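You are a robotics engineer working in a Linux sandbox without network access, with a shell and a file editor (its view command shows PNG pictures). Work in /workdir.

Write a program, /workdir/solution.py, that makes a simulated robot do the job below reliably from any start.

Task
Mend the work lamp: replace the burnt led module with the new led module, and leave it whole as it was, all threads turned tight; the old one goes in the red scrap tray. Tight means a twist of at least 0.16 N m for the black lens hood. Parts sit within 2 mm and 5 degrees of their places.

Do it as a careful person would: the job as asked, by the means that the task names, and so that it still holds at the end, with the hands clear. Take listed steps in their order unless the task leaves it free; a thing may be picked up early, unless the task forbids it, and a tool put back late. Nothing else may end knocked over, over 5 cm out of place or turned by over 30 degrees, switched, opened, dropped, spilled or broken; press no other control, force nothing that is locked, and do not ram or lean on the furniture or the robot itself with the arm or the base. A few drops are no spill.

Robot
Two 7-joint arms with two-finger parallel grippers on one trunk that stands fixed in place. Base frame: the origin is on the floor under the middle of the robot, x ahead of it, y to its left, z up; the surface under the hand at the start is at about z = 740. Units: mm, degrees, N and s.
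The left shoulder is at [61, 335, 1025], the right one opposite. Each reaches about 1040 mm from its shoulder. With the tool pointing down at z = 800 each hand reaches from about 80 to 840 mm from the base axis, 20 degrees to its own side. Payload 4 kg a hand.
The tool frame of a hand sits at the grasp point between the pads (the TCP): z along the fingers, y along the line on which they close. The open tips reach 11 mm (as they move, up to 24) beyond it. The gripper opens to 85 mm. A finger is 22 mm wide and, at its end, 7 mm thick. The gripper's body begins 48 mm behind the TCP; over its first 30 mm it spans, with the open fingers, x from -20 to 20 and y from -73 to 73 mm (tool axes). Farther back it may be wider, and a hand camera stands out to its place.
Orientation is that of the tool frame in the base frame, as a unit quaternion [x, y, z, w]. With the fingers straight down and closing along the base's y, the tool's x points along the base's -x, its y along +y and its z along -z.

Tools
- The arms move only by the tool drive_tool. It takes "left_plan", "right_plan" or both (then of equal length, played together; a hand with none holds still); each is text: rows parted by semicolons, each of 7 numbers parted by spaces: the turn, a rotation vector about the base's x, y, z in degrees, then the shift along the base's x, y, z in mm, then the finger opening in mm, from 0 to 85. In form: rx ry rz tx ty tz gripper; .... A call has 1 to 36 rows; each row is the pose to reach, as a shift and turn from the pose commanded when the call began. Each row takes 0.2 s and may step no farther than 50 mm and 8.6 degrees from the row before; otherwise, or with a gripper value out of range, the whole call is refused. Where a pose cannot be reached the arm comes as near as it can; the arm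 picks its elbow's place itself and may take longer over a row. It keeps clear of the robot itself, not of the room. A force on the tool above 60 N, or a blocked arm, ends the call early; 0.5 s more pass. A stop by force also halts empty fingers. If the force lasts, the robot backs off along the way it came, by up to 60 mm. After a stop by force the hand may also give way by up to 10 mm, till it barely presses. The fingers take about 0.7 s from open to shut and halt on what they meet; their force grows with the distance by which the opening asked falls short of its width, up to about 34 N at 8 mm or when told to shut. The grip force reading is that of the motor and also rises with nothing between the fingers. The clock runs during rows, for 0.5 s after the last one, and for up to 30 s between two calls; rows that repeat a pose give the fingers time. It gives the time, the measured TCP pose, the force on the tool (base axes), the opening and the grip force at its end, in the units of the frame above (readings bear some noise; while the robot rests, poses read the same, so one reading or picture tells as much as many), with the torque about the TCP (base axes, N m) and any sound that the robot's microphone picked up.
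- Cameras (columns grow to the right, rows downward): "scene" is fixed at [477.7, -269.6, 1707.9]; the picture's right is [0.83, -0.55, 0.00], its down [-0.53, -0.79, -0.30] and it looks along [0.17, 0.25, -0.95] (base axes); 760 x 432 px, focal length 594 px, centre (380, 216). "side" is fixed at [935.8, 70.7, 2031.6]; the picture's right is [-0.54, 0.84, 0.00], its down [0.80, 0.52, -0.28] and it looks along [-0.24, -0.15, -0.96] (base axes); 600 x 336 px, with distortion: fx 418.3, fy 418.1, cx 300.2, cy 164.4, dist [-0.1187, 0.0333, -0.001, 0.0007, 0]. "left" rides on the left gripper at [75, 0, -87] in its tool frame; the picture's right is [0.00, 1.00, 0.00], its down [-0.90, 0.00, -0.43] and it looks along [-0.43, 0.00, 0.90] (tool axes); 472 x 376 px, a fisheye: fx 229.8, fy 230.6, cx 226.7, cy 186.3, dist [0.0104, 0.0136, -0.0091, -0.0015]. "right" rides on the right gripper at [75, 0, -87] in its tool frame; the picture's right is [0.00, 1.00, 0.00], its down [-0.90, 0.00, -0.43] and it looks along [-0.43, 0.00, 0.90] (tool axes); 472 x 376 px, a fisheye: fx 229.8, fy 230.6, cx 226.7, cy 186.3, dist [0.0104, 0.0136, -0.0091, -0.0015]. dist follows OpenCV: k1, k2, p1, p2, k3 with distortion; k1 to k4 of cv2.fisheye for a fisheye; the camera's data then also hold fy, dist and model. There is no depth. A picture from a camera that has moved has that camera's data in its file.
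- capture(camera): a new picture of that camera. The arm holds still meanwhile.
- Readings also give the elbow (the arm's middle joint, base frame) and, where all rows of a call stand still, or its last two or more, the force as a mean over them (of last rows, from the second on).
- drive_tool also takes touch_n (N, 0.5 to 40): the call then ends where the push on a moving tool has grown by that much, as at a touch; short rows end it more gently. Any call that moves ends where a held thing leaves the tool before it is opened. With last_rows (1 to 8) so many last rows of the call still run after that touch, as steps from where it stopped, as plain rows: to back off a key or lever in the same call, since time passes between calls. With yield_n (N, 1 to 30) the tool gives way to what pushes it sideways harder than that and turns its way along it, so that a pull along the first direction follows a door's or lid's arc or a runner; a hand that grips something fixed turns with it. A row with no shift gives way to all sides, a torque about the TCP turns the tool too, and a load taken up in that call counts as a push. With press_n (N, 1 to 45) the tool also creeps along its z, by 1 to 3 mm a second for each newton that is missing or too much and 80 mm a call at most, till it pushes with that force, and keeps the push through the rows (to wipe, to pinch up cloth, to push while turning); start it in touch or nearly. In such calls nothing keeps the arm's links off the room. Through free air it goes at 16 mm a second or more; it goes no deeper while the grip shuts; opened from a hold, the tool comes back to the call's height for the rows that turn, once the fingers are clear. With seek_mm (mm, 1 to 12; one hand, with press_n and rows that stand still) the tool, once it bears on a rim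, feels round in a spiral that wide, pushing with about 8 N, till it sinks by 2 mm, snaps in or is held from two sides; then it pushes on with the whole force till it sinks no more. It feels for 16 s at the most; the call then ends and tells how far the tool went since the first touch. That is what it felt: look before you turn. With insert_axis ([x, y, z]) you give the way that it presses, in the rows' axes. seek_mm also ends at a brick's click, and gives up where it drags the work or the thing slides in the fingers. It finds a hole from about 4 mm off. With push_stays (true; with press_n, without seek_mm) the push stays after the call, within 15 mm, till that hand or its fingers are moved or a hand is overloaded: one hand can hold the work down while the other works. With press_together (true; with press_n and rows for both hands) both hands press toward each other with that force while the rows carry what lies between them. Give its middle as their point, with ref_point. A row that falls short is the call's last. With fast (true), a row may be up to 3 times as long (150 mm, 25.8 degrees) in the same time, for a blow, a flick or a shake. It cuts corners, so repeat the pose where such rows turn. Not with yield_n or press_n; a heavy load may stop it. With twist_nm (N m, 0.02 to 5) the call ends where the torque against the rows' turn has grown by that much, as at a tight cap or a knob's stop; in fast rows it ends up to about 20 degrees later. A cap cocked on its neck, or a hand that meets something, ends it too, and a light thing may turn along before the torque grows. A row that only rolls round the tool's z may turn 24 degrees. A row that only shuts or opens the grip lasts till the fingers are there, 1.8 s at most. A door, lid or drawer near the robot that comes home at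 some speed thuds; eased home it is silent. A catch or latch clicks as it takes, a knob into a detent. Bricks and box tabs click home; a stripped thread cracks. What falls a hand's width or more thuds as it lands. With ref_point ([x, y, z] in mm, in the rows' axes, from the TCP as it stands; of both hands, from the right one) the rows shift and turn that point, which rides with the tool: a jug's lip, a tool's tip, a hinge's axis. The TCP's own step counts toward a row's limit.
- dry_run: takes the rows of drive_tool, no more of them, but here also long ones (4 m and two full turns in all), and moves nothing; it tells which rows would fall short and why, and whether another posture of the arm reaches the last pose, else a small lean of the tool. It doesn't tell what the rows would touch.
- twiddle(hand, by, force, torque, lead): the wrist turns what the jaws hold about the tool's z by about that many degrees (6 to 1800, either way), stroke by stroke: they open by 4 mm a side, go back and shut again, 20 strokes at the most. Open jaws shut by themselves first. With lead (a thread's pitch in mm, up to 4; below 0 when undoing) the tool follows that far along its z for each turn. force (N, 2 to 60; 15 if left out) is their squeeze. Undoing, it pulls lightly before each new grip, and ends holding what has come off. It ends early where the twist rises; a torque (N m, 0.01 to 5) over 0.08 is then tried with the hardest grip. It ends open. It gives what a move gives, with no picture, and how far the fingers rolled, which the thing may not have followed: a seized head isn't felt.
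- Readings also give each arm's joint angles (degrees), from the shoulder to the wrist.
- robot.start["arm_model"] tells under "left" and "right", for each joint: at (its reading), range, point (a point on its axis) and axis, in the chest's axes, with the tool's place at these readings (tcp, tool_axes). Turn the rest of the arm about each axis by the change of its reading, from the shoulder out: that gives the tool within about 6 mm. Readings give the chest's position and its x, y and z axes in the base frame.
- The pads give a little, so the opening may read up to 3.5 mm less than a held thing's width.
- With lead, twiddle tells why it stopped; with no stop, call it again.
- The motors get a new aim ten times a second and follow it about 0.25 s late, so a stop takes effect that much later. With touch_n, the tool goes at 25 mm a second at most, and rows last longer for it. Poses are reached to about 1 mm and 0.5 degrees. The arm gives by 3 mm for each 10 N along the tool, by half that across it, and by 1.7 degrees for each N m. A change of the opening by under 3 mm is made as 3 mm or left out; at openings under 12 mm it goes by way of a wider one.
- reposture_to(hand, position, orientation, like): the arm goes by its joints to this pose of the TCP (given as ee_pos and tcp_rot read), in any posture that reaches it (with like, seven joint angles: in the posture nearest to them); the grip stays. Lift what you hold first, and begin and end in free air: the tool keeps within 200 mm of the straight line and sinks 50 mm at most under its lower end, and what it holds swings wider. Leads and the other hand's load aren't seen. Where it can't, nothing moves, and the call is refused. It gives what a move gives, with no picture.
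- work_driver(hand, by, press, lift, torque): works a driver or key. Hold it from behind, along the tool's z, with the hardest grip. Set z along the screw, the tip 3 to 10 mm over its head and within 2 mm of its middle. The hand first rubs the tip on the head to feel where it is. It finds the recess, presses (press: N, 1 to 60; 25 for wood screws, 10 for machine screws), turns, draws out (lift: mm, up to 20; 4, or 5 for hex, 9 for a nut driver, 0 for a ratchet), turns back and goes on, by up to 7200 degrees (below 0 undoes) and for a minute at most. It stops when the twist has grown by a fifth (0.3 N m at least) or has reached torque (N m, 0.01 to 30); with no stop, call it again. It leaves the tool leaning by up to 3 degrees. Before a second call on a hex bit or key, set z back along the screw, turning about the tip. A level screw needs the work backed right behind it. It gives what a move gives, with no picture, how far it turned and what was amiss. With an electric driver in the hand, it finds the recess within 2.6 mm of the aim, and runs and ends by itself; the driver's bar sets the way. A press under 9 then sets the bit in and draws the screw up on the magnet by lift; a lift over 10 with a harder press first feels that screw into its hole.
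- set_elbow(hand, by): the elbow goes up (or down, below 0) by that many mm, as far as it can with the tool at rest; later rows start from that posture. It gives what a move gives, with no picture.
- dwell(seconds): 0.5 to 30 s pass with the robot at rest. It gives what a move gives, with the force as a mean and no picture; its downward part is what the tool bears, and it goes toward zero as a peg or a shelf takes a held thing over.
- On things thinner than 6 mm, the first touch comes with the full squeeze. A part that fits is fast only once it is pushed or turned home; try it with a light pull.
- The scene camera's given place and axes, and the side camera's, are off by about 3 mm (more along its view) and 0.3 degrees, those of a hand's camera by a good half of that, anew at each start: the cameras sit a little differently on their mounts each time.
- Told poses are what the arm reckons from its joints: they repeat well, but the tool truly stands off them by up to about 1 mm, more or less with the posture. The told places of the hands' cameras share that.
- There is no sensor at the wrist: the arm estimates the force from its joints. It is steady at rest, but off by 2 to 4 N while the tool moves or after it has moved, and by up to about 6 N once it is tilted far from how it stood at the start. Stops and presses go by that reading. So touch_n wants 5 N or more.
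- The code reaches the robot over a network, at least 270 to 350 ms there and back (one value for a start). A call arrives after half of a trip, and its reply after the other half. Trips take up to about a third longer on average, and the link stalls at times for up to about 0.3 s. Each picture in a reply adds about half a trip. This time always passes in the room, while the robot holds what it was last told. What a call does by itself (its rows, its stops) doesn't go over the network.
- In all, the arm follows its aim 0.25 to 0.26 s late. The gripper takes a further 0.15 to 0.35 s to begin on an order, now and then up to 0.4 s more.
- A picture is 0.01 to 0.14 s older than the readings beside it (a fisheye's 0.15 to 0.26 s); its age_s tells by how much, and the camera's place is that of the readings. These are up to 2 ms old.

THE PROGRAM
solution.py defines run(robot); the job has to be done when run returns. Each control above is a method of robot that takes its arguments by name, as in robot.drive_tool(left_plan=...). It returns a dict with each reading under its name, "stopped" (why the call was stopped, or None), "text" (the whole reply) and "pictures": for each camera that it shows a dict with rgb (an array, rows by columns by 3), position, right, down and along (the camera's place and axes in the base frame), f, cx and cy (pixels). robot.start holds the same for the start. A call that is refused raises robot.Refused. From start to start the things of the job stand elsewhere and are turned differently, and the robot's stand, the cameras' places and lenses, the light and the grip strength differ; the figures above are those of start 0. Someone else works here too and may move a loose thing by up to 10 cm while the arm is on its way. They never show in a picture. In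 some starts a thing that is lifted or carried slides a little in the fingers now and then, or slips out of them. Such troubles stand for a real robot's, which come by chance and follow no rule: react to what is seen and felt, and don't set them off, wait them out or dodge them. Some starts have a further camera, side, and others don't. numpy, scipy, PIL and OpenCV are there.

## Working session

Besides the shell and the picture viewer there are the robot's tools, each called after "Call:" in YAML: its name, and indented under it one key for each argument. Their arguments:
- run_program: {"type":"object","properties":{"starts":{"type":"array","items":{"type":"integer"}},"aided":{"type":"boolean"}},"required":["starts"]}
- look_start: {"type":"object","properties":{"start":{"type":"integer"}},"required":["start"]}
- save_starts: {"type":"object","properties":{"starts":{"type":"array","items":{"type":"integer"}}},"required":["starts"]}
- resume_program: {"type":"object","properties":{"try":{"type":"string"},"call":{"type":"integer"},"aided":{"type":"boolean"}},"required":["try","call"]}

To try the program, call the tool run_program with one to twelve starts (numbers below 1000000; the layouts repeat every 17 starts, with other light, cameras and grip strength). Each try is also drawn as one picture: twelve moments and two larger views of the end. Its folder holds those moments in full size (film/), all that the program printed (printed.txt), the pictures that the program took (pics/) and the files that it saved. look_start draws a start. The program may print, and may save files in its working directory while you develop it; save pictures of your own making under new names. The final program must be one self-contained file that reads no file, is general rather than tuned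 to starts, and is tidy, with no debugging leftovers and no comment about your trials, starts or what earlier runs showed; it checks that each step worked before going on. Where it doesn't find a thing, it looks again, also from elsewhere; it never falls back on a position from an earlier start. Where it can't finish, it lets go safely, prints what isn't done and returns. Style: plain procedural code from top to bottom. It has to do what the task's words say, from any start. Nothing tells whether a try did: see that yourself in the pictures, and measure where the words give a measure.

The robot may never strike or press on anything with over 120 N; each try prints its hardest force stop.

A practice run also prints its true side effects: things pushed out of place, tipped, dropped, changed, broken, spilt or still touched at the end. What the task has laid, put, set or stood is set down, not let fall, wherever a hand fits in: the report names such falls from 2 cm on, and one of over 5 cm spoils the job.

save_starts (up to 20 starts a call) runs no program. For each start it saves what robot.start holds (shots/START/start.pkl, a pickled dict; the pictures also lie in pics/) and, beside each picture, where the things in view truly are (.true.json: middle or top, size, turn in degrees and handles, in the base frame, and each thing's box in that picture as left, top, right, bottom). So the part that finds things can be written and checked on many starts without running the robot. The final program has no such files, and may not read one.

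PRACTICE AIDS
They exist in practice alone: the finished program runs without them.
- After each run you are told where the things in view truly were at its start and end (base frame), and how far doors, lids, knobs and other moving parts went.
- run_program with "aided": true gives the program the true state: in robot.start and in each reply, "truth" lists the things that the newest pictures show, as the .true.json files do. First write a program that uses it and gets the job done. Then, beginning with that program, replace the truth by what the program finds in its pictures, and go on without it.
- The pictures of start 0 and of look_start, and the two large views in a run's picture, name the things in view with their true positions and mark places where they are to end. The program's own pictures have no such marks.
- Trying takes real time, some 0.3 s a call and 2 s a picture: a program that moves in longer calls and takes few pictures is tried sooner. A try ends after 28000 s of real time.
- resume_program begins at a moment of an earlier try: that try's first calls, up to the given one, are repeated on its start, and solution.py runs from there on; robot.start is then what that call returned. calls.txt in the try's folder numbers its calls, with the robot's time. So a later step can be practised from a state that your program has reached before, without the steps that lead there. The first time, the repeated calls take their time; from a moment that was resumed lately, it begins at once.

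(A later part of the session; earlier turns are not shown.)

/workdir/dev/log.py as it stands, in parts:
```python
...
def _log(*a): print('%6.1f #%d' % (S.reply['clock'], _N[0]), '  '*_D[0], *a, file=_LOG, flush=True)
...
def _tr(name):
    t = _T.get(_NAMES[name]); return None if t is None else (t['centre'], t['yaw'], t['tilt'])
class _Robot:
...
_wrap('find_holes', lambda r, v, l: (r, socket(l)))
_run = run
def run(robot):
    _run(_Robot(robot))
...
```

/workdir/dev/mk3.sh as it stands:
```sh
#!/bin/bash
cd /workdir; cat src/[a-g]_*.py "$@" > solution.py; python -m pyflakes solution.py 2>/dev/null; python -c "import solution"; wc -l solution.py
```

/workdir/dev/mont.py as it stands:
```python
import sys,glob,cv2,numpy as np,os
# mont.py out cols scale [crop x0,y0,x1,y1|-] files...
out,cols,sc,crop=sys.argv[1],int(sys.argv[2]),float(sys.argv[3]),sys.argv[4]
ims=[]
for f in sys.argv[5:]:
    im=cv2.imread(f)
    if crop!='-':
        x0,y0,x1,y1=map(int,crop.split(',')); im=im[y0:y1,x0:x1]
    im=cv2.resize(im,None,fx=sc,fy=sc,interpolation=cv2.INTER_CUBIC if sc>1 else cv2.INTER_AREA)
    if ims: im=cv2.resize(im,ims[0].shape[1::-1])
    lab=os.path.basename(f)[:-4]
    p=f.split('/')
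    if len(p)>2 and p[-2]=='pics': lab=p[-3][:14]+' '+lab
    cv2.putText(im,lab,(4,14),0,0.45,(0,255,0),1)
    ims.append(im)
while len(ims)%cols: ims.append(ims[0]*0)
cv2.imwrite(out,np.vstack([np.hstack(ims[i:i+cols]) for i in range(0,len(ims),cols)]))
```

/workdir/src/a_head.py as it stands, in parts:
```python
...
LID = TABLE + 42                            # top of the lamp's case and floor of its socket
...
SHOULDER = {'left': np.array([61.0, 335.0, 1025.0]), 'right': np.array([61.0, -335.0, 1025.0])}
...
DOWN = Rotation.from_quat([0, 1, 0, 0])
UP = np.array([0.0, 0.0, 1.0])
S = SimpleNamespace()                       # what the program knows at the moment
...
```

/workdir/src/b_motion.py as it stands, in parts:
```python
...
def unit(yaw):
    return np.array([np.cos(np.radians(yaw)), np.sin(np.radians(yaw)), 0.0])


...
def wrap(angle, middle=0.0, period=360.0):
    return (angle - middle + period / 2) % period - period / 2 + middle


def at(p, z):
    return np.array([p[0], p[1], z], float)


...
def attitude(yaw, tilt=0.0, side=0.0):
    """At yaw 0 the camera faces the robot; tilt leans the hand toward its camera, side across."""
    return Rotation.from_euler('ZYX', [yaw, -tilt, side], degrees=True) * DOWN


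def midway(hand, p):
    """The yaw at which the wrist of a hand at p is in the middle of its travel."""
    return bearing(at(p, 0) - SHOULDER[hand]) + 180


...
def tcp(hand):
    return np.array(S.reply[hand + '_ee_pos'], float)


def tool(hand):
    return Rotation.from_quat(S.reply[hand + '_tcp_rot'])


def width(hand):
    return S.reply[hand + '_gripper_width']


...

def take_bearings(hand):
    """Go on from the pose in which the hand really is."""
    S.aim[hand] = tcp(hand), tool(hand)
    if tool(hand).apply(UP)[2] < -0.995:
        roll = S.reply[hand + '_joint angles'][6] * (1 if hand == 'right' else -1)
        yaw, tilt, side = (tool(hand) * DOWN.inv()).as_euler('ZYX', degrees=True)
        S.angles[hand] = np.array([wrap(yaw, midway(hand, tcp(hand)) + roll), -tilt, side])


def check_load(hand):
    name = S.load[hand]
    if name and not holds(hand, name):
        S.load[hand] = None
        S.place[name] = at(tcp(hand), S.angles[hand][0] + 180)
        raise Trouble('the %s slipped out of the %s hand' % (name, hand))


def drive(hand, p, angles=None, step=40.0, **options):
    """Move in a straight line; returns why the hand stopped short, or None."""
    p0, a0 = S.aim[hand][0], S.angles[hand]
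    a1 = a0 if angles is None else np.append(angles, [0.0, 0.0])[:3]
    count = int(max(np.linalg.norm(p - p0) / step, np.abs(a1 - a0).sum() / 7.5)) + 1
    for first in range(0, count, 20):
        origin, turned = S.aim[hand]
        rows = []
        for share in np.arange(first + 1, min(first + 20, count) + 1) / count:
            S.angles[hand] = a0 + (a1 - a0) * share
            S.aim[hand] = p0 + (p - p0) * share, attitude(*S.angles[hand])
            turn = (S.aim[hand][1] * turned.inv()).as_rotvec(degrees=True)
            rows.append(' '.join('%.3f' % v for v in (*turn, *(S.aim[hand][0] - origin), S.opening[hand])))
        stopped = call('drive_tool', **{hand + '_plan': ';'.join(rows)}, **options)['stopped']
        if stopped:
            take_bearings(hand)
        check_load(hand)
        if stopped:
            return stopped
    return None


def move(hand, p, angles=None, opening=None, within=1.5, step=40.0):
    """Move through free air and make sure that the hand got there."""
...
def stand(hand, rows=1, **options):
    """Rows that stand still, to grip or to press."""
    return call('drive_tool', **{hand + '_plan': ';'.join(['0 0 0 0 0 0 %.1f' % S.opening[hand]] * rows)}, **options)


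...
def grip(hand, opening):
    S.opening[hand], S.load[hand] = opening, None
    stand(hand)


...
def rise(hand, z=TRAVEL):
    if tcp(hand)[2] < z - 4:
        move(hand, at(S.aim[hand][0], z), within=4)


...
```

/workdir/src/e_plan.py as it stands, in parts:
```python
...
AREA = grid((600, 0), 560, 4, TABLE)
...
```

```bash
cd /workdir; cat > dev/lg.sh <<'E'
#!/bin/bash
# lg.sh run [from-pattern] : compact log
sed -e 's/array(//g; s/np.float64//g; s/  */ /g; s/the right tool went since the first touch/went/; s/; now lies on the row.*//; s/; is now the measured one//; s/stopped in row [0-9]* (\(left\|right\) hand)://; s/\* drive_tool //; s/\.0\([],)]\)/\1/g' /workdir/runs/$1/log.txt | awk -v p="${2:-.}" '$0~p{f=1} f' | cut -c1-230
E
chmod +x dev/lg.sh; dev/lg.sh 023_start0; echo; dev/lg.sh 023_start1 | grep -v -e "confirm" -e "hold_lamp"; echo; dev/lg.sh 023_start3 plug_in
```

```text
 0.0 #0 survey
 15.5 #9 take_off_hood
 15.5 #9 hold_lamp
 20.2 #12 examine right lamp -> ([ 731.7, -154.2, -61.8]), 'true', ([729, -153, 765], -62, 0))
 25.9 #15 END {'lamp': ([729, -153, 765], -62, 0), 'tray': ([598, 127, 754], -103, 0), 'hood': ([745, -183, 801], -62, 0), 'reflector': ([745, -183, 797], -62, 0), 'new module': ([588, -144, 750], -157, 90), 'old module': ([745, -

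 0.0 #0 survey
 17.5 #9 take_off_hood
 22.0 #12 examine right lamp -> ([ 560.6, -173.7, -69.2]), 'true', ([560, -172, 765], -69, 0))
 33.1 #17 examine right lamp -> ([ 560.5, -174.5, -69.3]), 'true', ([560, -172, 765], -69, 0))
 33.1 #17 calibrate right lamp -> [0.2 0.4 0. ]
 41.8 #22 examine right lamp -> ([ 560.3, -173.7, -69.3]), 'true', ([560, -172, 765], -69, 0))
 59.9 #29 grasp left lamp -> ([ 543.3, -127.8, 764.7]), 58, 38.5)
 64.9 #32 examine right lamp -> ([ 562.6, -172.3, -68.7]), 'true', ([562, -171, 765], -69, 0))
 79.0 #40 grasp right hood -> ([ 575.2, -203.9, 809.1]), 57.1, 38.4)
 148.6 #41 * twiddle {'hand': 'right', 'by': -720, 'force': 40, 'lead': -2} right [ 573.6 -203.3 813.7] F [2.1, 0.1, 1.5] w 70.7 ['fingers rolled: -720.0']
 187.3 #42 * twiddle {'hand': 'right', 'by': -720, 'force': 40, 'lead': -2} right [ 573.3 -204. 822.5] F [0.4, 2.8, 2] w 57.1 ['fingers rolled: -450.0', 'stopped: it has come off its thread and is still held']
 188.5 #43 park hood 767.0
 190.4 #44 put right [ 388. -224. 767.] .
 193.7 #46 {'touch_n': 6} right [ 387.9 -224. 770.4] F [1.4, 1.5, 2.1] w 56.8 [" TOUCH
 196.6 #48 take_off_reflector
 212.5 #54 grasp right reflector -> ([ 574.5, -203.6, 818.2]), 43.2, 23.1)
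 213.7 #55 park reflector 776.0
 216.0 #56 put right [ 340. -344. 776.] .
 219.6 #58 {'touch_n': 6} right [ 340.4 -343.7 775.8] F [1.6, 1.9, 0.1] w 43.2 [" TOUCH
 222.4 #60 pull_old_module
 232.7 #65 grasp right lamp -> ([ 578.7, -216.5, 766.8]), 58, 38.3)
 243.4 #71 grasp left old module -> ([ 569.4, -190.1, 813.1]), 20.1, 39.3)
 246.3 #72 {} left [ 571.1 -194.4 852.3] F [-0.2, 0.4, 3.3] w 20.1 ['heard: pop']
 251.6 #75 scrap_old_module
 263.7 #81 examine left tray -> ([391.1, 68.4, 125.8]), 'true', ([390, 67, 754], -54, 0))
 272.4 #86 put left [388.2 68.6 775. ] [-3.9 10. 0. ]
 276.1 #88 {'touch_n': 6} left [387.2 69.2 776.2] F [-1.1, -0.1, 0.7] w 20.1 [" TOUCH
 279.1 #90 plug_in_new_module
 279.1 #90 take_new_module
 288.9 #94 examine right new module -> ([299.1, -94.4, 73.1]), 'true', ([299, -96, 750], 73, 90))
 301.0 #99 examine left new module -> ([299.6, -96. , 72.5]), 'true', ([299, -96, 750], 73, 90))
 312.0 #104 examine left new module -> ([298.8, -91.8, 73.3]), 'true', ([299, -96, 750], 73, 90))
 312.0 #104 calibrate left new module -> [-0.6 2. 0. ]
 319.1 #108 examine left new module -> ([298.6, -93.5, 71.4]), 'true', ([299, -96, 750], 73, 90))
 319.1 #108 pick left new module [ 294.6 -105.3 750. ] . 40
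 329.0 #114 grasp left new module -> ([ 294.7, -105.4, 766. ]), 19.6, 38.8)
 354.1 #126 grasp right new module -> ([540.1, -35.9, 956.8]), 20.1, 38.9)
 356.1 #127 measure_pins
 390.1 #144 fit_pins . -> (([-0.5, 0.1, -3.8]), (39.106249999999996)), ([540, -37, 931], 86, 0))
 390.1 #144 calibrate right lamp -> [0.2 0.4 0. ]
 395.4 #147 examine right lamp -> ([ 562.4, -172.9, -68.7]), 'true', ([561, -171, 765], -69, 0))
 412.2 #154 grasp left lamp -> ([ 545.1, -128.4, 764.6]), 58, 38.8)
 417.0 #157 examine right lamp -> ([ 563. , -172. , -68.5]), 'true', ([563, -170, 765], -68, 0))
 420.6 #161 find_holes . [ 563. -172. -68.5] -> ([ 576. , -201. , -68.5]), [ 575.4, -203.6, 782. ]))
 449.1 #170 {'press_n': 14, 'seek_mm': 2} right [ 575.8 -200. 821.2] F [-3, 3.4, 8.3] w 19.6 ['went: [0.1, 0.4, -2]']
 449.1 #170 !! TROUBLE the pins do not enter the socket
 449.1 #170 get_clear
 449.1 #170 plug_in_new_module
 449.1 #170 take_new_module

 269.2 #89 plug_in_new_module
 269.2 #89 take_new_module
 277.3 #93 examine right new module -> ([ 418.4, -360.1, 147.9]), 'true', ([421, -361, 750], 148, 90))
 277.3 #93 lay_module_ready
 277.3 #93 pick right new module [ 418.4 -360.1 750. ] . 36
 282.5 #97 confirm right new module -> ('true', ([421, -361, 750], 148, 90))
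 287.2 #99 grasp right new module -> ([ 418.3, -359.9, 766.7]), 19.8, 31.2)
 291.6 #101 put right [364. -8. 766.5] [147.2 0. 0. ]
 295.4 #103 {'touch_n': 6} right [363.5 -8.5 766.6] F [0.5, -1.6, 1.9] w 19.8 [" TOUCH
 306.8 #109 examine left new module -> ([363.5, -9.6, 148.6]), 'true', ([367, -8, 750], 57, 90))
 318.4 #114 examine left new module -> ([365.8, -6. , 147.9]), 'true', ([367, -8, 750], 57, 90))
 318.4 #114 calibrate left new module -> [-2. 0.6 0. ]
 326.0 #118 examine left new module -> ([364.9, -8.1, 147.4]), 'true', ([367, -8, 750], 57, 90))
 326.0 #118 pick left new module [375.4 -14.8 750. ] . 40
 331.8 #122 confirm left new module -> ('true', ([367, -8, 750], 57, 90))
 336.5 #124 grasp left new module -> ([375.9, -14.4, 767.2]), 19.5, 31.8)
 358.3 #132 grasp right new module -> ([540.1, -36.1, 957.6]), 19.5, 31.9)
 360.3 #133 measure_pins
 363.9 #134 {} right [540.4 -36.4 957.4] F [-0.2, -0.8, 1] w 0.0 ['heard: thud', ' the held thing left the tool']
 363.9 #134 !! TROUBLE the new module slipped out of the right hand
 363.9 #134 get_clear
 363.9 #134 plug_in_new_module
 363.9 #134 take_new_module
 369.1 #136 END {'lamp': ([556, -85, 765], -112, 0), 'tray': ([449, 121, 754], -94, 0), 'hood': ([400, -116, 758], -22, 0), 'reflector': ([388, -236, 755], -113, 0), 'new module': ([458, -4, 753], 135, 180), 'old module': ([461, 1
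```

```bash
cd /workdir; dev/lg.sh 023_start4 | grep -v -e "confirm" -e "hold_lamp"; echo;  dev/lg.sh 023_start5 measure_pins | grep -v -e "confirm" -e "hold_lamp"; echo;  dev/lg.sh 023_start2 measure_pins | grep -v -e "confirm" -e "hold_lamp"
```

```text
 0.0 #0 survey
 21.5 #10 take_off_hood
 25.6 #13 examine right lamp -> ([603.5, -99.4, -73.6]), 'true', ([604, -98, 765], -74, 0))
 36.8 #18 examine right lamp -> ([599.1, -98.3, -73.7]), 'true', ([604, -98, 765], -74, 0))
 36.8 #18 calibrate right lamp -> [-2.6 0.8 0. ]
 45.6 #23 examine right lamp -> ([602.1, -97.2, -73.7]), 'true', ([604, -98, 765], -74, 0))
 45.6 #23 shift_lamp [602.1 -61.2 -73.7]
 49.5 #27 examine right lamp -> ([602.1, -97.5, -73.8]), 'true', ([604, -98, 765], -74, 0))
 49.5 #27 pick right lamp [597.6 -82.1 762. ] . 85
 64.2 #34 grasp right lamp -> ([598.4, -82.4, 779.1]), 58.1, 31.6)
 69.1 #38 put right [597.6 -45.9 778.5] .
 71.9 #40 {'touch_n': 6} right [598.1 -46.6 779.3] F [-0.3, -0.2, -4] w 58.1 [" TOUCH
 74.8 #42 calibrate right lamp -> [-2.6 0.8 0. ]
 78.8 #45 examine right lamp -> ([602.1, -61.4, -73.2]), 'true', ([604, -62, 765], -73, 0))
 95.1 #52 grasp left lamp -> ([590. , -14.4, 764.5]), 58.1, 31.3)
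 100.1 #55 examine right lamp -> ([602.6, -61.5, -72.8]), 'true', ([604, -62, 765], -73, 0))
 115.4 #64 grasp right hood -> ([611.6, -93.7, 809.8]), 58.1, 31.1)
 177.4 #65 * twiddle {'hand': 'right', 'by': -720, 'force': 40, 'lead': -2} right [612.8 -94.7 813.2] F [-0.4, 0.2, 0.2] w 71.9 ['fingers rolled: -720.0']
 215.2 #66 * twiddle {'hand': 'right', 'by': -720, 'force': 40, 'lead': -2} right [612.6 -93.8 821.1] F [0.4, -0.3, -0.4] w 58.1 ['fingers rolled: -440.0', 'stopped: it has come off its thread and is still held']
 216.5 #67 park hood 767.0
 218.3 #68 put right [ 496. -176. 767.] .
 221.6 #70 {'touch_n': 6} right [ 496.2 -175.3 769.7] F [-1.7, -1, 2.6] w 58.1 [" TOUCH
 224.9 #72 take_off_reflector
 239.6 #77 grasp right reflector -> ([612.6, -94.4, 818.2]), 43.9, 21.1)
 240.8 #78 park reflector 776.0
 241.7 #79 {} right [ 607.1 -103. 874.1] F [0.9, 1.5, -0.3] w 37.3 [' the held thing left the tool']
 241.7 #79 !! TROUBLE the reflector slipped out of the right hand
 241.7 #79 get_clear
 241.7 #79 take_off_reflector
 252.3 #86 grasp right reflector -> ([612.8, -93.7, 817.9]), 43.9, 21.8)
 253.5 #87 park reflector 776.0
 255.5 #88 put right [ 484. -296. 776.] .
 258.9 #90 {'touch_n': 6} right [ 483.4 -296.6 776.5] F [-0.9, 0.1, 2.4] w 43.9 [" TOUCH
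 261.8 #92 pull_old_module
 271.0 #96 grasp right lamp -> ([ 616.9, -106. , 767.1]), 58.1, 31.3)
 280.2 #102 grasp left old module -> ([609.1, -79.4, 812.2]), 20.1, 32.2)
 283.1 #103 {} left [608.3 -79.3 840.4] F [-1.8, 4.1, -1.7] w 20.1 ['heard: pop']
 289.2 #106 scrap_old_module
 298.5 #111 examine left tray -> ([668.7, 303.2, 60.9]), 'true', ([670, 302, 754], -119, 0))
 307.2 #116 put left [666.3 301.7 775. ] [32. 10. 0.]
 310.6 #118 {'touch_n': 6} left [667. 300.8 780.1] F [-0.6, 0.6, -0.9] w 19.5 [" TOUCH
 313.5 #120 plug_in_new_module
 313.5 #120 take_new_module
 319.2 #123 examine left new module -> ([684.5, 50.2, 203.6]), 'true', ([686, 50, 750], -156, 90))
 325.8 #127 examine left new module -> ([685.8, 50. , 203.3]), 'true', ([686, 50, 750], -156, 90))
 339.2 #133 examine left new module -> ([684.7, 48.4, 204.9]), 'true', ([686, 50, 750], -156, 90))
 339.2 #133 calibrate left new module -> [0.9 0.6 0. ]
 347.2 #137 examine left new module -> ([684.8, 49.6, 204.2]), 'true', ([686, 50, 750], -156, 90))
 347.2 #137 pick left new module [696.2 54.7 750. ] . 40
 357.2 #143 grasp left new module -> ([696.5, 55. , 766.2]), 20.1, 32.1)
 376.3 #152 grasp right new module -> ([540.1, -36. , 956.8]), 20.1, 31.5)
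 378.1 #153 measure_pins
 415.9 #173 fit_pins . -> (([0.4, 0.2, 0.8]), (40.4875)), ([540, -38, 931], 91, 0))
 415.9 #173 calibrate right lamp -> [-2.6 0.8 0. ]
 421.3 #176 examine right lamp -> ([601.3, -60.5, -72.8]), 'true', ([603, -61, 765], -73, 0))
 437.7 #183 grasp left lamp -> ([588.2, -14. , 763.9]), 58.1, 32)
 442.8 #186 examine right lamp -> ([599. , -60.9, -72.8]), 'true', ([601, -61, 765], -73, 0))
 447.1 #190 find_holes . [599. -60.9 -72.8] -> ([609. , -93.8, -72.8]), [609.1, -93.4, 782. ]))
 477.4 #199 {'press_n': 14, 'seek_mm': 2} right [609.1 -94.3 820.1] F [1.6, 0.1, 6.9] w 19.5 ['went: [-0.4, 0.2, -0.2]']
 477.4 #199 !! TROUBLE the pins do not enter the socket
 477.4 #199 get_clear
 477.4 #199 plug_in_new_module
 477.4 #199 take_new_module

 396.9 #156 measure_pins
 433.9 #177 fit_pins . -> (([ 0.1, 0.2, 173.5]), (36.84375)), ([540, -36, 931], 84, 1))
 433.9 #177 calibrate left lamp -> [-1.9 0.5 0. ]
 443.2 #181 examine left lamp -> ([ 640.1, 61.2, -107.8]), 'true', ([641, 63, 765], -108, 0))
 458.0 #188 grasp left lamp -> ([655.3, 107.7, 763.9]), 58.1, 30.3)
 463.3 #191 examine right lamp -> ([ 642. , 62.9, -107.7]), 'true', ([641, 64, 765], -108, 0))
 469.1 #195 find_holes . [ 642. 62.9 -107.7] -> ([ 631.7, 31.1, -107.7]), [631.7, 30.5, 782. ]))
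 498.2 #202 {'press_n': 14, 'seek_mm': 2} right [631.9 30.6 817.7] F [-4.5, 0, 7.6] w 20.0 ['went: [0, -1.4, -3.1]']
 507.1 #208 {'press_n': 40} right [635.8 32.6 826.7] F [-8.6, -5.3, 40.2] w 0.0 []
 509.4 #210 put_back_reflector
 509.4 #210 fetch reflector 776.0 62
 516.3 #214 examine right reflector -> ([378.2, 28.9, 0. ]), 'true', ([378, 29, 755], -108, 0))
 516.3 #214 pick right reflector [378.2 28.9 759.5] [158.9 113.9 203.9 248.9 293.9] 62
 530.6 #222 grasp right reflector -> ([378.2, 28.7, 776.1]), 44, 18.9)
 538.7 #227 {'touch_n': 7.0} right [631.6 30.5 835.1] F [-1.3, -0.8, 1.5] w 44.0 [" TOUCH
 547.7 #228 {'press_n': 8, 'seek_mm': 3} right [632.2 29.4 822.9] F [-2.1, 1.7, -0.3] w 44.0 ['went: [0.5, -1.5, -2.5]', 'heard: snap', ' it sank and bears again, or is held from two sides']
 547.7 #228 !! TROUBLE the reflector does not sink into its seat
 547.7 #228 get_clear
 547.7 #228 put_back_reflector
 547.7 #228 fetch reflector 776.0 62

 397.1 #156 measure_pins
 434.7 #177 fit_pins . -> (([-0.8, 0.1, 7. ]), (38.5)), ([540, -39, 930], 97, 0))
 434.7 #177 calibrate right lamp -> [ 0.4 -0.6 0. ]
 439.2 #180 examine right lamp -> ([ 508.6, -67.6, -110.2]), 'true', ([510, -67, 765], -110, 0))
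 455.2 #187 grasp left lamp -> ([525. , -22.8, 764.3]), 58, 35.9)
 459.4 #190 examine right lamp -> ([ 508.7, -67.8, -110. ]), 'true', ([510, -67, 765], -110, 0))
 464.4 #194 find_holes . [ 508.7 -67.8 -110. ] -> ([ 497.1, -98.3, -110. ]), [497. , -99.8, 782. ]))
 489.7 #200 {'press_n': 14, 'seek_mm': 2} right [497.2 -98.9 817.8] F [-4.4, 3.3, 8.2] w 19.6 ['went: [0.1, -0.2, -2.9]']
 498.5 #206 {'press_n': 40} right [497.9 -97.3 824. ] F [-9.5, -6.7, 38.5] w 0.0 ['heard: snap']
 501.0 #208 put_back_reflector
 501.0 #208 fetch reflector 776.0 62
 505.0 #211 examine right reflector -> ([ 603.2, -177.9, 0. ]), 'true', ([604, -178, 755], -111, 0))
 505.0 #211 pick right reflector [ 603.2 -177.9 759.5] [126.2 81.2 171.2 216.2 261.2] 62
 517.5 #217 grasp right reflector -> ([ 602.9, -177.5, 776. ]), 44, 21.2)
 528.9 #225 {'touch_n': 7.0} right [497.7 -99.6 834.4] F [-1.2, 1, 0.2] w 44.0 [" TOUCH
 548.1 #226 {'press_n': 8, 'seek_mm': 3} right [498.9 -99.6 816. ] F [-5.2, -0.2, 9.2] w 43.6 ['went: [1.4, -1.4, -1.8]']
 552.6 #229 put_back_hood
 552.6 #229 fetch hood 767.0 80
 555.9 #232 examine right hood -> ([ 471.8, -297.1, 0. ]), 'true', ([472, -297, 758], -11, 0))
 555.9 #232 pick right hood [ 471.8 -297.1 750.5] [115.3 70.3 160.3 205.3 250.3] 80
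 568.1 #238 grasp right hood -> ([ 471.8, -297.1, 767.1]), 57.2, 35.5)
 576.6 #242 {'touch_n': 7.0} right [497.1 -99.7 817.2] F [-0.3, -0.4, 0.8] w 57.2 [" TOUCH
 587.2 #243 {'press_n': 8, 'seek_mm': 3} right [498.9 -98.4 814. ] F [1.1, 0.8, 0] w 57.2 ['went: [1.5, 1.2, -3.2]', ' it sank and bears again, or is held from two sides']
 653.5 #244 * twiddle {'hand': 'right', 'by': 900, 'force': 40, 'lead': 2, 'torque': 0.3} right [498.5 -97.9 811.8] F [-0.4, 0, -0.2] w 71.2 ['fingers rolled: 860.0']
 694.0 #245 * twiddle {'hand': 'right', 'by': 900, 'force': 40, 'lead': 2, 'torque': 0.3} right [497.6 -97.6 812.2] F [-1.4, 1.2, 1.1] w 71.6 ['fingers rolled: 209.0', 'stopped: the twist at the wrist rose to the torque asked for'
 696.9 #247 put_back_lamp
 703.9 #250 shift_lamp [ 508.1 -70.1 -173.6]
 706.9 #253 examine right lamp -> ([ 509.1, -68. , -110.1]), 'true', ([510, -67, 765], -110, 0))
 706.9 #253 pick right lamp [514.6 -53. 762. ] . 85
 721.8 #260 grasp right lamp -> ([515. , -53.6, 778.9]), 58, 35.9)
 725.6 #262 put right [524. -68.3 778.5] .
 728.4 #264 {'touch_n': 6} right [524.5 -68.3 778.7] F [-2.9, 0.8, -3.3] w 58.0 [" TOUCH
 734.7 #267 END {'lamp': ([511, -71, 765], -173, 0), 'tray': ([697, 29, 754], -124, 0), 'hood': ([478, -74, 801], -51, 0), 'reflector': ([477, -74, 797], -155, 0), 'new module': ([478, -74, 788], -173, 1), 'old module': ([712, 31,
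```

```bash
cd /workdir; python - <<'E'
s=open('/workdir/src/b_motion.py').read()
a=s.index('def take_bearings'); b=s.index('def check_load')
s=s[:a]+'''def take_bearings(hand):
    """Go on from the pose in which the hand really is."""
    S.aim[hand] = tcp(hand), tool(hand)
    if tool(hand).apply(UP)[2] < -0.9:
        roll = S.reply[hand + '_joint angles'][6] * (1 if hand == 'right' else -1)
        yaw, tilt, side = (tool(hand) * DOWN.inv()).as_euler('ZYX', degrees=True)
        S.angles[hand] = np.array([wrap(yaw, midway(hand, tcp(hand)) + roll), -tilt, side])


'''+s[b:]
s=s.replace('''    count = int(max(np.linalg.norm(p - p0) / step, np.abs(a1 - a0).sum() / 7.5)) + 1
''','''    lag = (S.aim[hand][1] * attitude(*a0).inv()).as_rotvec(degrees=True)
    count = int(max(np.linalg.norm(p - p0) / step, (np.abs(a1 - a0).sum() + np.linalg.norm(lag)) / 7.5)) + 1
''')
s=s.replace('''            S.aim[hand] = p0 + (p - p0) * share, attitude(*S.angles[hand])
''','''            S.aim[hand] = (p0 + (p - p0) * share,
                           Rotation.from_rotvec(lag * (1 - share), degrees=True) * attitude(*S.angles[hand]))
''')
open('/workdir/src/b_motion.py','w').write(s)
s=open('/workdir/dev/log.py').read()
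s=s.replace("_run = run\n","""_drive = drive
def drive(hand, p, angles=None, step=40.0, **o):
    r = _drive(hand, p, angles, step, **o)
    miss = np.linalg.norm(tcp(hand)-p); skew = np.degrees((tool(hand)*S.aim[hand][1].inv()).magnitude())
    if not r and (miss > 5 or skew > 3): _log('SHORT', hand, np.array(p), np.array(S.angles[hand]), 'miss %.0f skew %.0f' % (miss, skew), S.reply[hand+'_joint angles'])
    return r
_run = run
""")
open('/workdir/dev/log.py','w').write(s)
E
cat > dev/res.py <<'E'

def _init(robot, left=None, right=None):
    robot = _Robot(robot)
    S.robot, S.reply = robot, robot.start
    S.aim, S.angles, S.table_colour, S.place = {}, {}, {}, {}
    S.opening = {h: (85.0 if width(h) > 84 else 0.0) for h in SHOULDER}; S.load = {'left': None, 'right': None}
    S.mount_error, S.calibrated = {'left': np.zeros(3), 'right': np.zeros(3)}, set()
    S.bare, S.holding, S.home = np.ones(AREA.shape[:2], bool), False, None
    for h in SHOULDER:
        y, t, s = (tool(h)*DOWN.inv()).as_euler('ZYX', degrees=True); S.angles[h] = np.array([wrap(y, 160), -t, s]); take_bearings(h)
def F(h='right'): return np.array(S.reply[h+'_force'])
def tr(*names):
    S.robot.capture(camera='left'); return [(n, _tr(n)) for n in names]
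E
cat > dev/r1.py <<'E'
def run(robot):
    _init(robot); p = tcp('right'); a = S.angles['right'].copy(); print(p, a, tr('new module', 'lamp'))
    for dy in (-2.1, -1.4, -0.7, 0, 0.7, 1.4):
        row = []
        for dx in (-1.4, -0.7, 0, 0.7, 1.4):
            move('right', at(p+(dx, dy, 0), 825), a, within=0.3); q = tcp('right')-p; f0 = F()
            drive('right', at(S.aim['right'][0], 819), step=2)
            row.append('(%4.1f %4.1f) %5.1f %4.1f' % (q[0], q[1], tcp('right')[2], (F()-f0)[2]))
            drive('right', at(S.aim['right'][0], 825), step=3)
        print(' | '.join(row))
    print(tr('new module', 'lamp'))
E
dev/mk3.sh dev/log.py dev/res.py dev/r1.py; sed -n '165,170p' runs/023_start1/calls.txt
```

```text
1140 solution.py
165 427.4 s drive_tool
166 428.4 s drive_tool
167 429.5 s drive_tool
168 430.5 s drive_tool
169 431.5 s drive_tool
170 449.1 s drive_tool
```

Call:
resume_program:
  try: "023_start1"
  call: 169
  aided: true

```text
start 1: the program ran to its end; ended at 664 s after 196 calls; force stops 0; side effects: hl body is still touched; hl module is still touched; picture: runs/024_start1/film.png
truly, at the start (base frame, mm): yellow lamp body middle [560.0, -172.0, 765.0], turned -69.0 degrees; reflector middle [572.0, -204.0, 797.0], turned -69.0 degrees; lens middle [572.0, -204.0, 818.0], turned -69.0 degrees; new led module middle [299.0, -96.0, 750.0], turned 73.0 degrees; black lens hood middle [572.0, -204.0, 801.0], turned -69.0 degrees; burnt led module middle [572.0, -204.0, 788.0], turned -69.0 degrees; scrap tray top [390.0, 67.0, 744.0], turned -54.0 degrees; red scrap tray middle [390.0, 67.0, 754.0], turned -54.0 degrees; work lamp leaflet middle [774.0, -204.0, 873.0], turned -101.0 degrees
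truly, at the end (base frame, mm): yellow lamp body middle [562.0, -170.0, 765.0], turned -69.0 degrees; reflector middle [340.0, -343.0, 755.0], turned -68.0 degrees; lens middle [340.0, -343.0, 776.0], turned -67.0 degrees; new led module middle [578.0, -200.0, 796.0], turned 105.0 degrees; black lens hood middle [388.0, -224.0, 758.0], turned 22.0 degrees; burnt led module middle [403.0, 65.0, 754.0], turned 85.0 degrees; scrap tray top [390.0, 67.0, 744.0], turned -54.0 degrees; work lamp leaflet middle [774.0, -204.0, 873.0], turned -101.0 degrees; red scrap tray middle [390.0, 67.0, 754.0], turned -54.0 degrees
[ 576.7 -200.9  827.9] [115.3   0.3  -0.3] [('new module', ([576.0, -201.0, 800.0], 105.0, 0)), ('lamp', ([563.0, -169.0, 765.0], -68.0, 0))]
(-1.9 -2.6) 822.2  6.5 | (-1.0 -3.1) 822.3  3.6 | (-0.4 -1.3) 822.1  6.4 | ( 0.9 -1.9) 822.1  4.7 | ( 1.9 -1.8) 822.2  8.0
(-1.1 -2.2) 822.3  4.3 | (-0.8 -1.2) 822.1  5.2 | ( 0.2 -1.6) 822.2  4.5 | ( 1.3 -2.0) 822.0  4.1 | ( 1.4 -1.2) 822.1  6.5
(-0.8 -0.1) 823.1  8.3 | (-1.0 -0.3) 823.0  7.8 | ( 0.7 -0.1) 822.0  7.1 | ( 0.3 -0.1) 822.1  5.5 | ( 1.2 -0.8) 822.1  5.0
(-1.0 -0.4) 823.1  7.2 | (-0.4 -0.3) 822.1  5.1 | ( 0.1  0.7) 822.1  4.6 | ( 1.0  0.2) 822.1  4.3 | ( 1.6 -0.2) 822.1  6.5
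(-1.5  0.6) 823.2  5.9 | (-0.3  0.7) 822.4  5.5 | ( 0.6  0.8) 822.0  5.7 | ( 0.5  0.4) 822.2  5.4 | ( 1.3  1.4) 822.0  5.2
(-1.7  1.6) 823.3  7.6 | (-1.1  1.0) 822.2  4.3 | ( 0.0  1.6) 823.3  7.1 | ( 0.2  1.3) 822.3  5.7 | ( 1.6  1.6) 822.3  7.2
[('new module', ([578.0, -200.0, 796.0], 105.0, 1)), ('lamp', ([562.0, -170.0, 765.0], -69.0, 0))]
```

```bash
cd /workdir; ls runs/023_start1/pics | head -20 | tr '\n' ' '; cat > dev/r1.py <<'E'
def run(robot):
    _init(robot); p = tcp('right'); a = S.angles['right'].copy(); a[:] = (122, 0, 0)
    drive('right', at(p, 840), a)
    out = []
    for k in range(6):
        drive('right', at(p, 825), step=4); out.append(tcp('right')-p); drive('right', at(p, 840))
    print('same descent', np.array(out)[:, :2].T)
    drive('right', at(p, 825), step=4); out = []
    for k in range(6):
        stand('right', 2); out.append(tcp('right')-p)
    print('standing', np.array(out)[:, :2].T); out = []
    for k in range(8):
        drive('right', at(p+(0.3*k, 0, 0), 825)); out.append(tcp('right')-p)
    print('creep', np.array(out)[:, :2].T); print(tr('new module', 'lamp'))
    for dy in (-2.1, -1.4, -0.7, 0, 0.7):
        row = []
        for dx in (-2.1, -1.4, -0.7, 0, 0.7):
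            drive('right', at(p+(dx, dy, 0), 825), a); q = tcp('right')-p; f0 = F()
            drive('right', at(S.aim['right'][0], 819), step=2); q = tcp('right')-p
            row.append('(%4.1f %4.1f) %5.1f %4.1f' % (q[0], q[1], tcp('right')[2], (F()-f0)[2]))
            drive('right', at(S.aim['right'][0], 825), step=3)
        print(' | '.join(row))
    print(tr('new module', 'lamp'))
E
dev/mk3.sh dev/log.py dev/res.py dev/r1.py
```

```text
000_left.json 000_left.png 000_right.json 000_right.png 000_scene.json 000_scene.png 000_side.json 000_side.png 002_right.json 002_right.png 005_left.json 005_left.png 007_left.json 007_left.png 011_right.json 011_right.png 015_right.json 015_right.png 021_right.json 021_right.png 1152 solution.py
```

Call:
resume_program:
  try: "023_start1"
  call: 169
  aided: true

```text
start 1: the program ran to its end; ended at 570 s after 105 calls; force stops 0; side effects: hl body is still touched; hl module is still touched; picture: runs/025_start1/film.png
truly, at the start (base frame, mm): yellow lamp body middle [560.0, -172.0, 765.0], turned -69.0 degrees; reflector middle [572.0, -204.0, 797.0], turned -69.0 degrees; lens middle [572.0, -204.0, 818.0], turned -69.0 degrees; new led module middle [299.0, -96.0, 750.0], turned 73.0 degrees; black lens hood middle [572.0, -204.0, 801.0], turned -69.0 degrees; burnt led module middle [572.0, -204.0, 788.0], turned -69.0 degrees; scrap tray top [390.0, 67.0, 744.0], turned -54.0 degrees; red scrap tray middle [390.0, 67.0, 754.0], turned -54.0 degrees; work lamp leaflet middle [774.0, -204.0, 873.0], turned -101.0 degrees
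truly, at the end (base frame, mm): yellow lamp body middle [562.0, -170.0, 765.0], turned -68.0 degrees; reflector middle [340.0, -343.0, 755.0], turned -68.0 degrees; lens middle [340.0, -343.0, 776.0], turned -67.0 degrees; new led module middle [575.0, -200.0, 796.0], turned 110.0 degrees; black lens hood middle [388.0, -224.0, 758.0], turned 22.0 degrees; burnt led module middle [403.0, 65.0, 754.0], turned 85.0 degrees; scrap tray top [390.0, 67.0, 744.0], turned -54.0 degrees; work lamp leaflet middle [774.0, -204.0, 873.0], turned -101.0 degrees; red scrap tray middle [390.0, 67.0, 754.0], turned -54.0 degrees
same descent [[-1.  -0.9 -1.1 -0.5 -1.6 -0.9]
 [ 0.6  0.2  0.2  0.5  0.1  0.8]]
standing [[-0.4 -0.4 -0.4 -0.4 -0.4 -0.4]
 [ 0.4  0.4  0.4  0.4  0.4  0.3]]
creep [[-0.4 -0.4 -0.4 -0.4  0.4  0.5  0.5  1.3]
 [ 0.4  0.4  0.4  0.3  0.1  0.1  0.1  0.3]]
[('new module', ([578.0, -201.0, 796.0], 111.0, 3)), ('lamp', ([562.0, -170.0, 765.0], -69.0, 0))]
(-2.2 -1.2) 823.4  6.9 | (-2.2 -1.6) 823.4  7.5 | (-1.1 -1.6) 823.4  6.8 | (-0.3 -1.6) 823.5  8.4 | ( 0.0 -1.7) 823.2  8.3
(-2.6 -0.4) 822.4  8.2 | (-2.1 -1.0) 823.1  7.8 | (-1.5 -1.1) 823.2  9.3 | (-0.7 -1.1) 823.2  6.4 | (-0.2 -1.0) 823.0  6.1
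(-2.4  0.0) 822.1  4.8 | (-2.6 -0.5) 821.9  7.1 | (-1.5 -0.6) 822.2  7.9 | (-1.3 -0.8) 822.8  7.9 | (-0.8 -0.5) 822.8 10.7
(-2.2  0.5) 821.9  5.4 | (-1.7  0.1) 821.8  5.4 | (-1.8  0.5) 821.9  6.1 | (-1.6 -0.2) 822.0  7.3 | (-0.6  0.2) 822.1  7.5
(-2.8  1.2) 822.8  7.1 | (-2.2  1.3) 822.9  6.7 | (-1.8  0.8) 821.9  6.0 | (-0.3  1.4) 822.8  7.0 | (-0.6  0.6) 822.0  3.7
[('new module', ([575.0, -200.0, 796.0], 110.0, 6)), ('lamp', ([562.0, -170.0, 765.0], -68.0, 0))]
```

```bash
cd /workdir; cat > dev/r1.py <<'E'
def run(robot):
    _init(robot); p = tcp('right'); d = unit(-68.5)
    for back, z in ((30, 890), (45, 897)):
        for y in (90, 150, 210, 270) if back == 30 else (270, 210, 150, 90):
            move('right', at(p-back*d, z), (y,)); r = S.robot.capture(camera='left'); print(tcp('right'), y, _tr('new module'))
    S.robot.capture(camera='right')
    for k in range(6):
        drive('right', at(p, 890+10*(k % 2))); print(S.reply['clock'], _tr('new module'), len(S.reply.get('truth', [])))
E
dev/mk3.sh dev/log.py dev/res.py dev/r1.py
```

```text
1137 solution.py
```

Call:
resume_program:
  try: "023_start1"
  call: 169
  aided: true

```text
start 1: the program ran to its end; ended at 462 s after 24 calls; force stops 0; side effects: hl body is still touched; hl module is still touched; picture: runs/026_start1/film.png
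truly, at the start (base frame, mm): yellow lamp body middle [560.0, -172.0, 765.0], turned -69.0 degrees; reflector middle [572.0, -204.0, 797.0], turned -69.0 degrees; lens middle [572.0, -204.0, 818.0], turned -69.0 degrees; new led module middle [299.0, -96.0, 750.0], turned 73.0 degrees; black lens hood middle [572.0, -204.0, 801.0], turned -69.0 degrees; burnt led module middle [572.0, -204.0, 788.0], turned -69.0 degrees; scrap tray top [390.0, 67.0, 744.0], turned -54.0 degrees; red scrap tray middle [390.0, 67.0, 754.0], turned -54.0 degrees; work lamp leaflet middle [774.0, -204.0, 873.0], turned -101.0 degrees
truly, at the end (base frame, mm): yellow lamp body middle [562.0, -170.0, 765.0], turned -69.0 degrees; reflector middle [340.0, -343.0, 755.0], turned -68.0 degrees; lens middle [340.0, -343.0, 776.0], turned -67.0 degrees; new led module middle [578.0, -201.0, 873.0], turned 80.0 degrees; black lens hood middle [388.0, -224.0, 758.0], turned 22.0 degrees; burnt led module middle [403.0, 65.0, 754.0], turned 85.0 degrees; scrap tray top [390.0, 67.0, 744.0], turned -54.0 degrees; work lamp leaflet middle [774.0, -204.0, 873.0], turned -101.0 degrees; red scrap tray middle [390.0, 67.0, 754.0], turned -54.0 degrees
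[ 565.2 -171.7  890.2] 90 ([565.0, -173.0, 862.0], 79.0, 0)
[ 565.5 -172.6  890.2] 150 ([566.0, -173.0, 862.0], 139.0, 0)
[ 565.3 -173.1  890.1] 210 ([565.0, -173.0, 862.0], -161.0, 0)
[ 566.4 -172.7  890.3] 270 ([566.0, -172.0, 862.0], -101.0, 0)
[ 561.  -159.6  897.9] 270 ([561.0, -159.0, 870.0], -101.0, 0)
[ 560.8 -159.   897.8] 210 ([561.0, -159.0, 870.0], -161.0, 0)
[ 560.5 -159.1  897.7] 150 ([561.0, -160.0, 870.0], 140.0, 0)
[ 560.9 -159.1  897.2] 90 ([561.0, -159.0, 870.0], 80.0, 0)
456.6 ([577.0, -202.0, 863.0], 80.0, 0) 9
457.7 ([577.0, -202.0, 873.0], 80.0, 0) 9
458.7 ([577.0, -202.0, 863.0], 80.0, 0) 9
459.7 ([577.0, -202.0, 873.0], 80.0, 0) 9
460.7 ([577.0, -201.0, 863.0], 80.0, 0) 9
461.8 ([578.0, -201.0, 873.0], 80.0, 0) 9
```

```bash
cd /workdir; f=$(ls runs/026_start1/pics/*_left.png | tail -8); python dev/mont.py dev/m.png 4 2 130,0,330,160 $f;  python dev/mont.py dev/m2.png 2 1.7 - $(echo $f | cut -d' ' -f1) $(ls runs/026_start1/pics/*_right.png | tail -1); python -c "
import cv2,numpy as np
a,b=cv2.imread('dev/m.png'),cv2.imread('dev/m2.png'); cv2.imwrite('dev/m.png',np.vstack([a,b[:,:1600]]))"
```

```text
(no output)
```

View /workdir/dev/m.png

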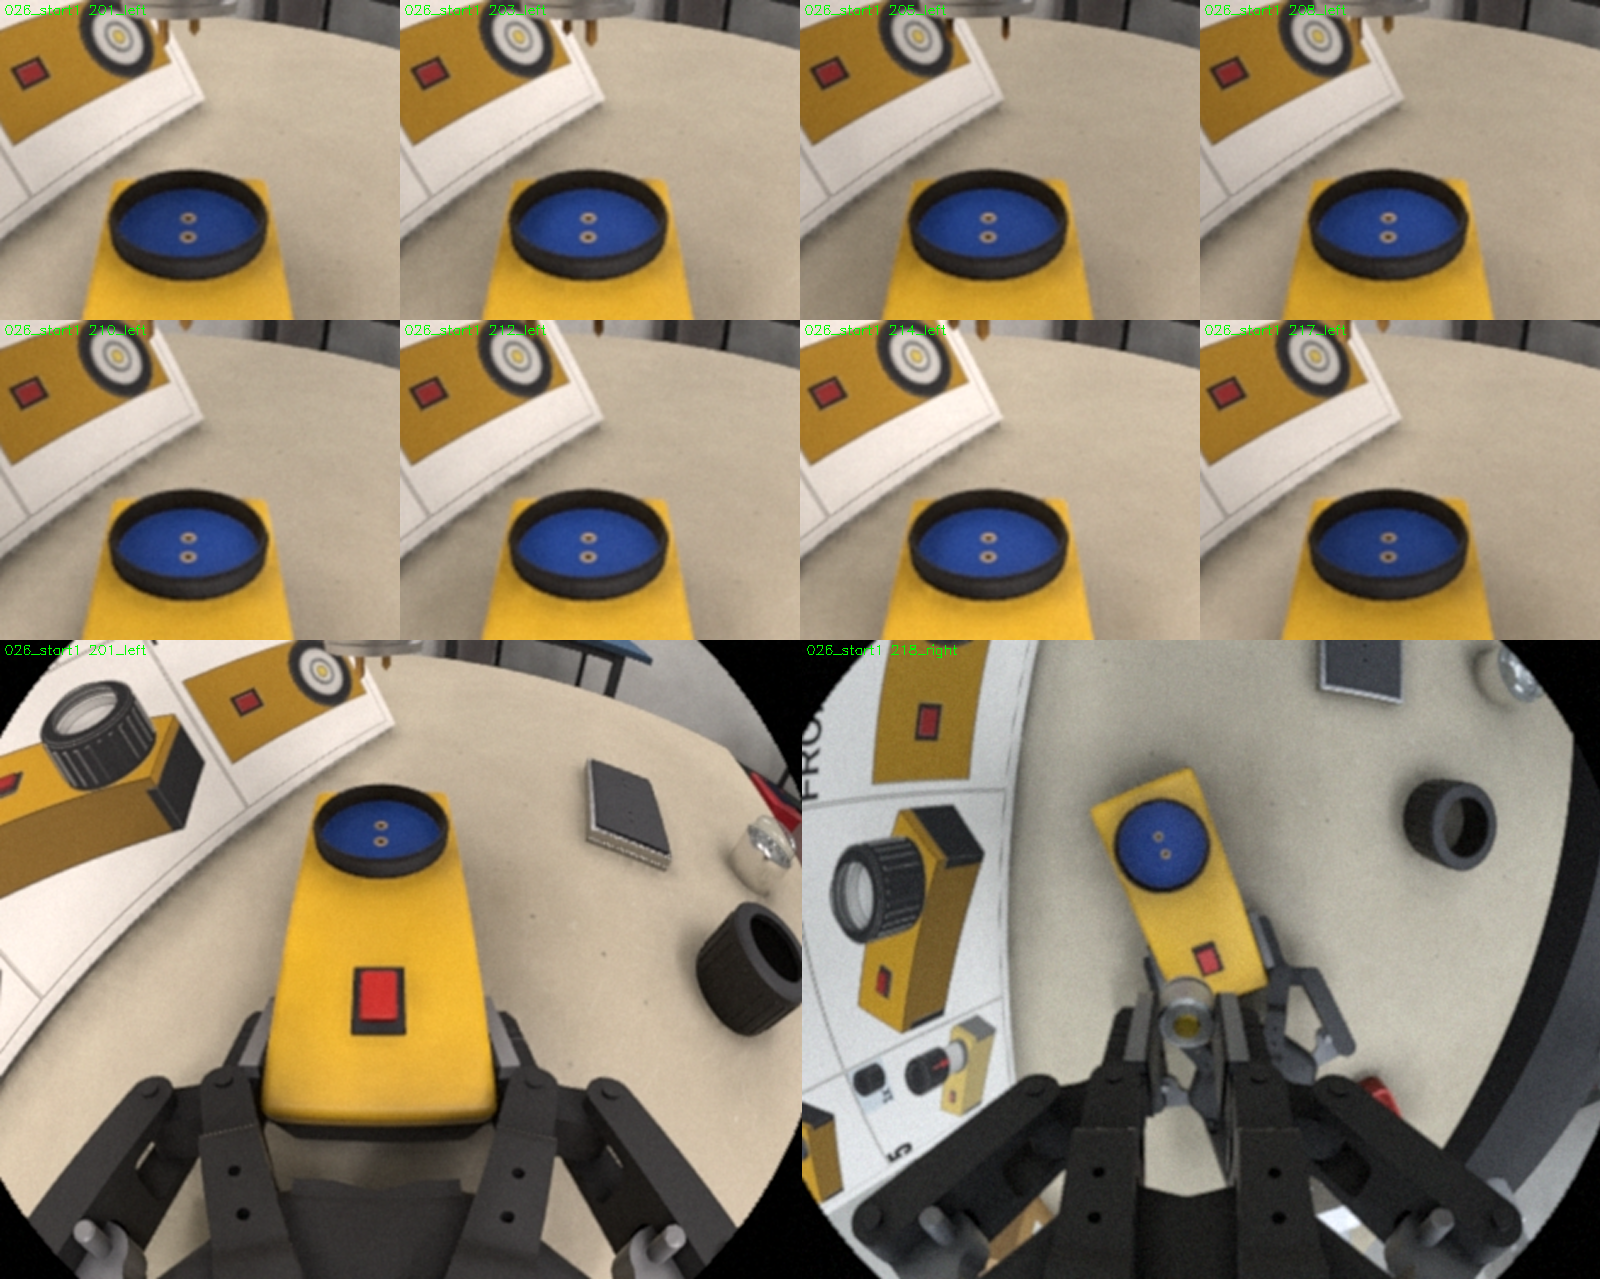

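```bash
cd /workdir; cat > dev/r1.py <<'E'
def run(robot):
    _init(robot); grip('left', 85); p = tcp('right'); a = S.angles['right'].copy(); print(p, tr('new module', 'lamp'))
    inward = unit(midway('right', p))
    drive('right', at(p, 825), step=2); f0 = F(); aim = S.aim['right'][0]
    for k in range(12):
        f = F()-f0
        aim = aim-1.5*UP+(0.3*inward if f[2] > 3 else 0)
        drive('right', aim, step=1.5)
        print(k, aim, tcp('right'), F()-f0, _tr('new module'), 'snap' in S.reply['text'])
        if (F()-f0)[2] > 22: break
    grip('right', 30); rise('right', LID+60); print(_tr('new module')); grip('right', 0)
    move('right', at(p, 828)); f0 = F(); aim = S.aim['right'][0]
    for k in range(12):
        f = F()-f0
        aim = aim-2.5*UP+(0.5*inward if k > 0 else 0)
        drive('right', aim, step=1.5)
        print(k, aim, tcp('right'), F()-f0, _tr('new module'), 'snap' in S.reply['text'])
        if (F()-f0)[2] > 40: break
    rise('right'); print(tr('new module', 'lamp'))
E
dev/mk3.sh dev/log.py dev/res.py dev/r1.py
```

```text
1148 solution.py
```

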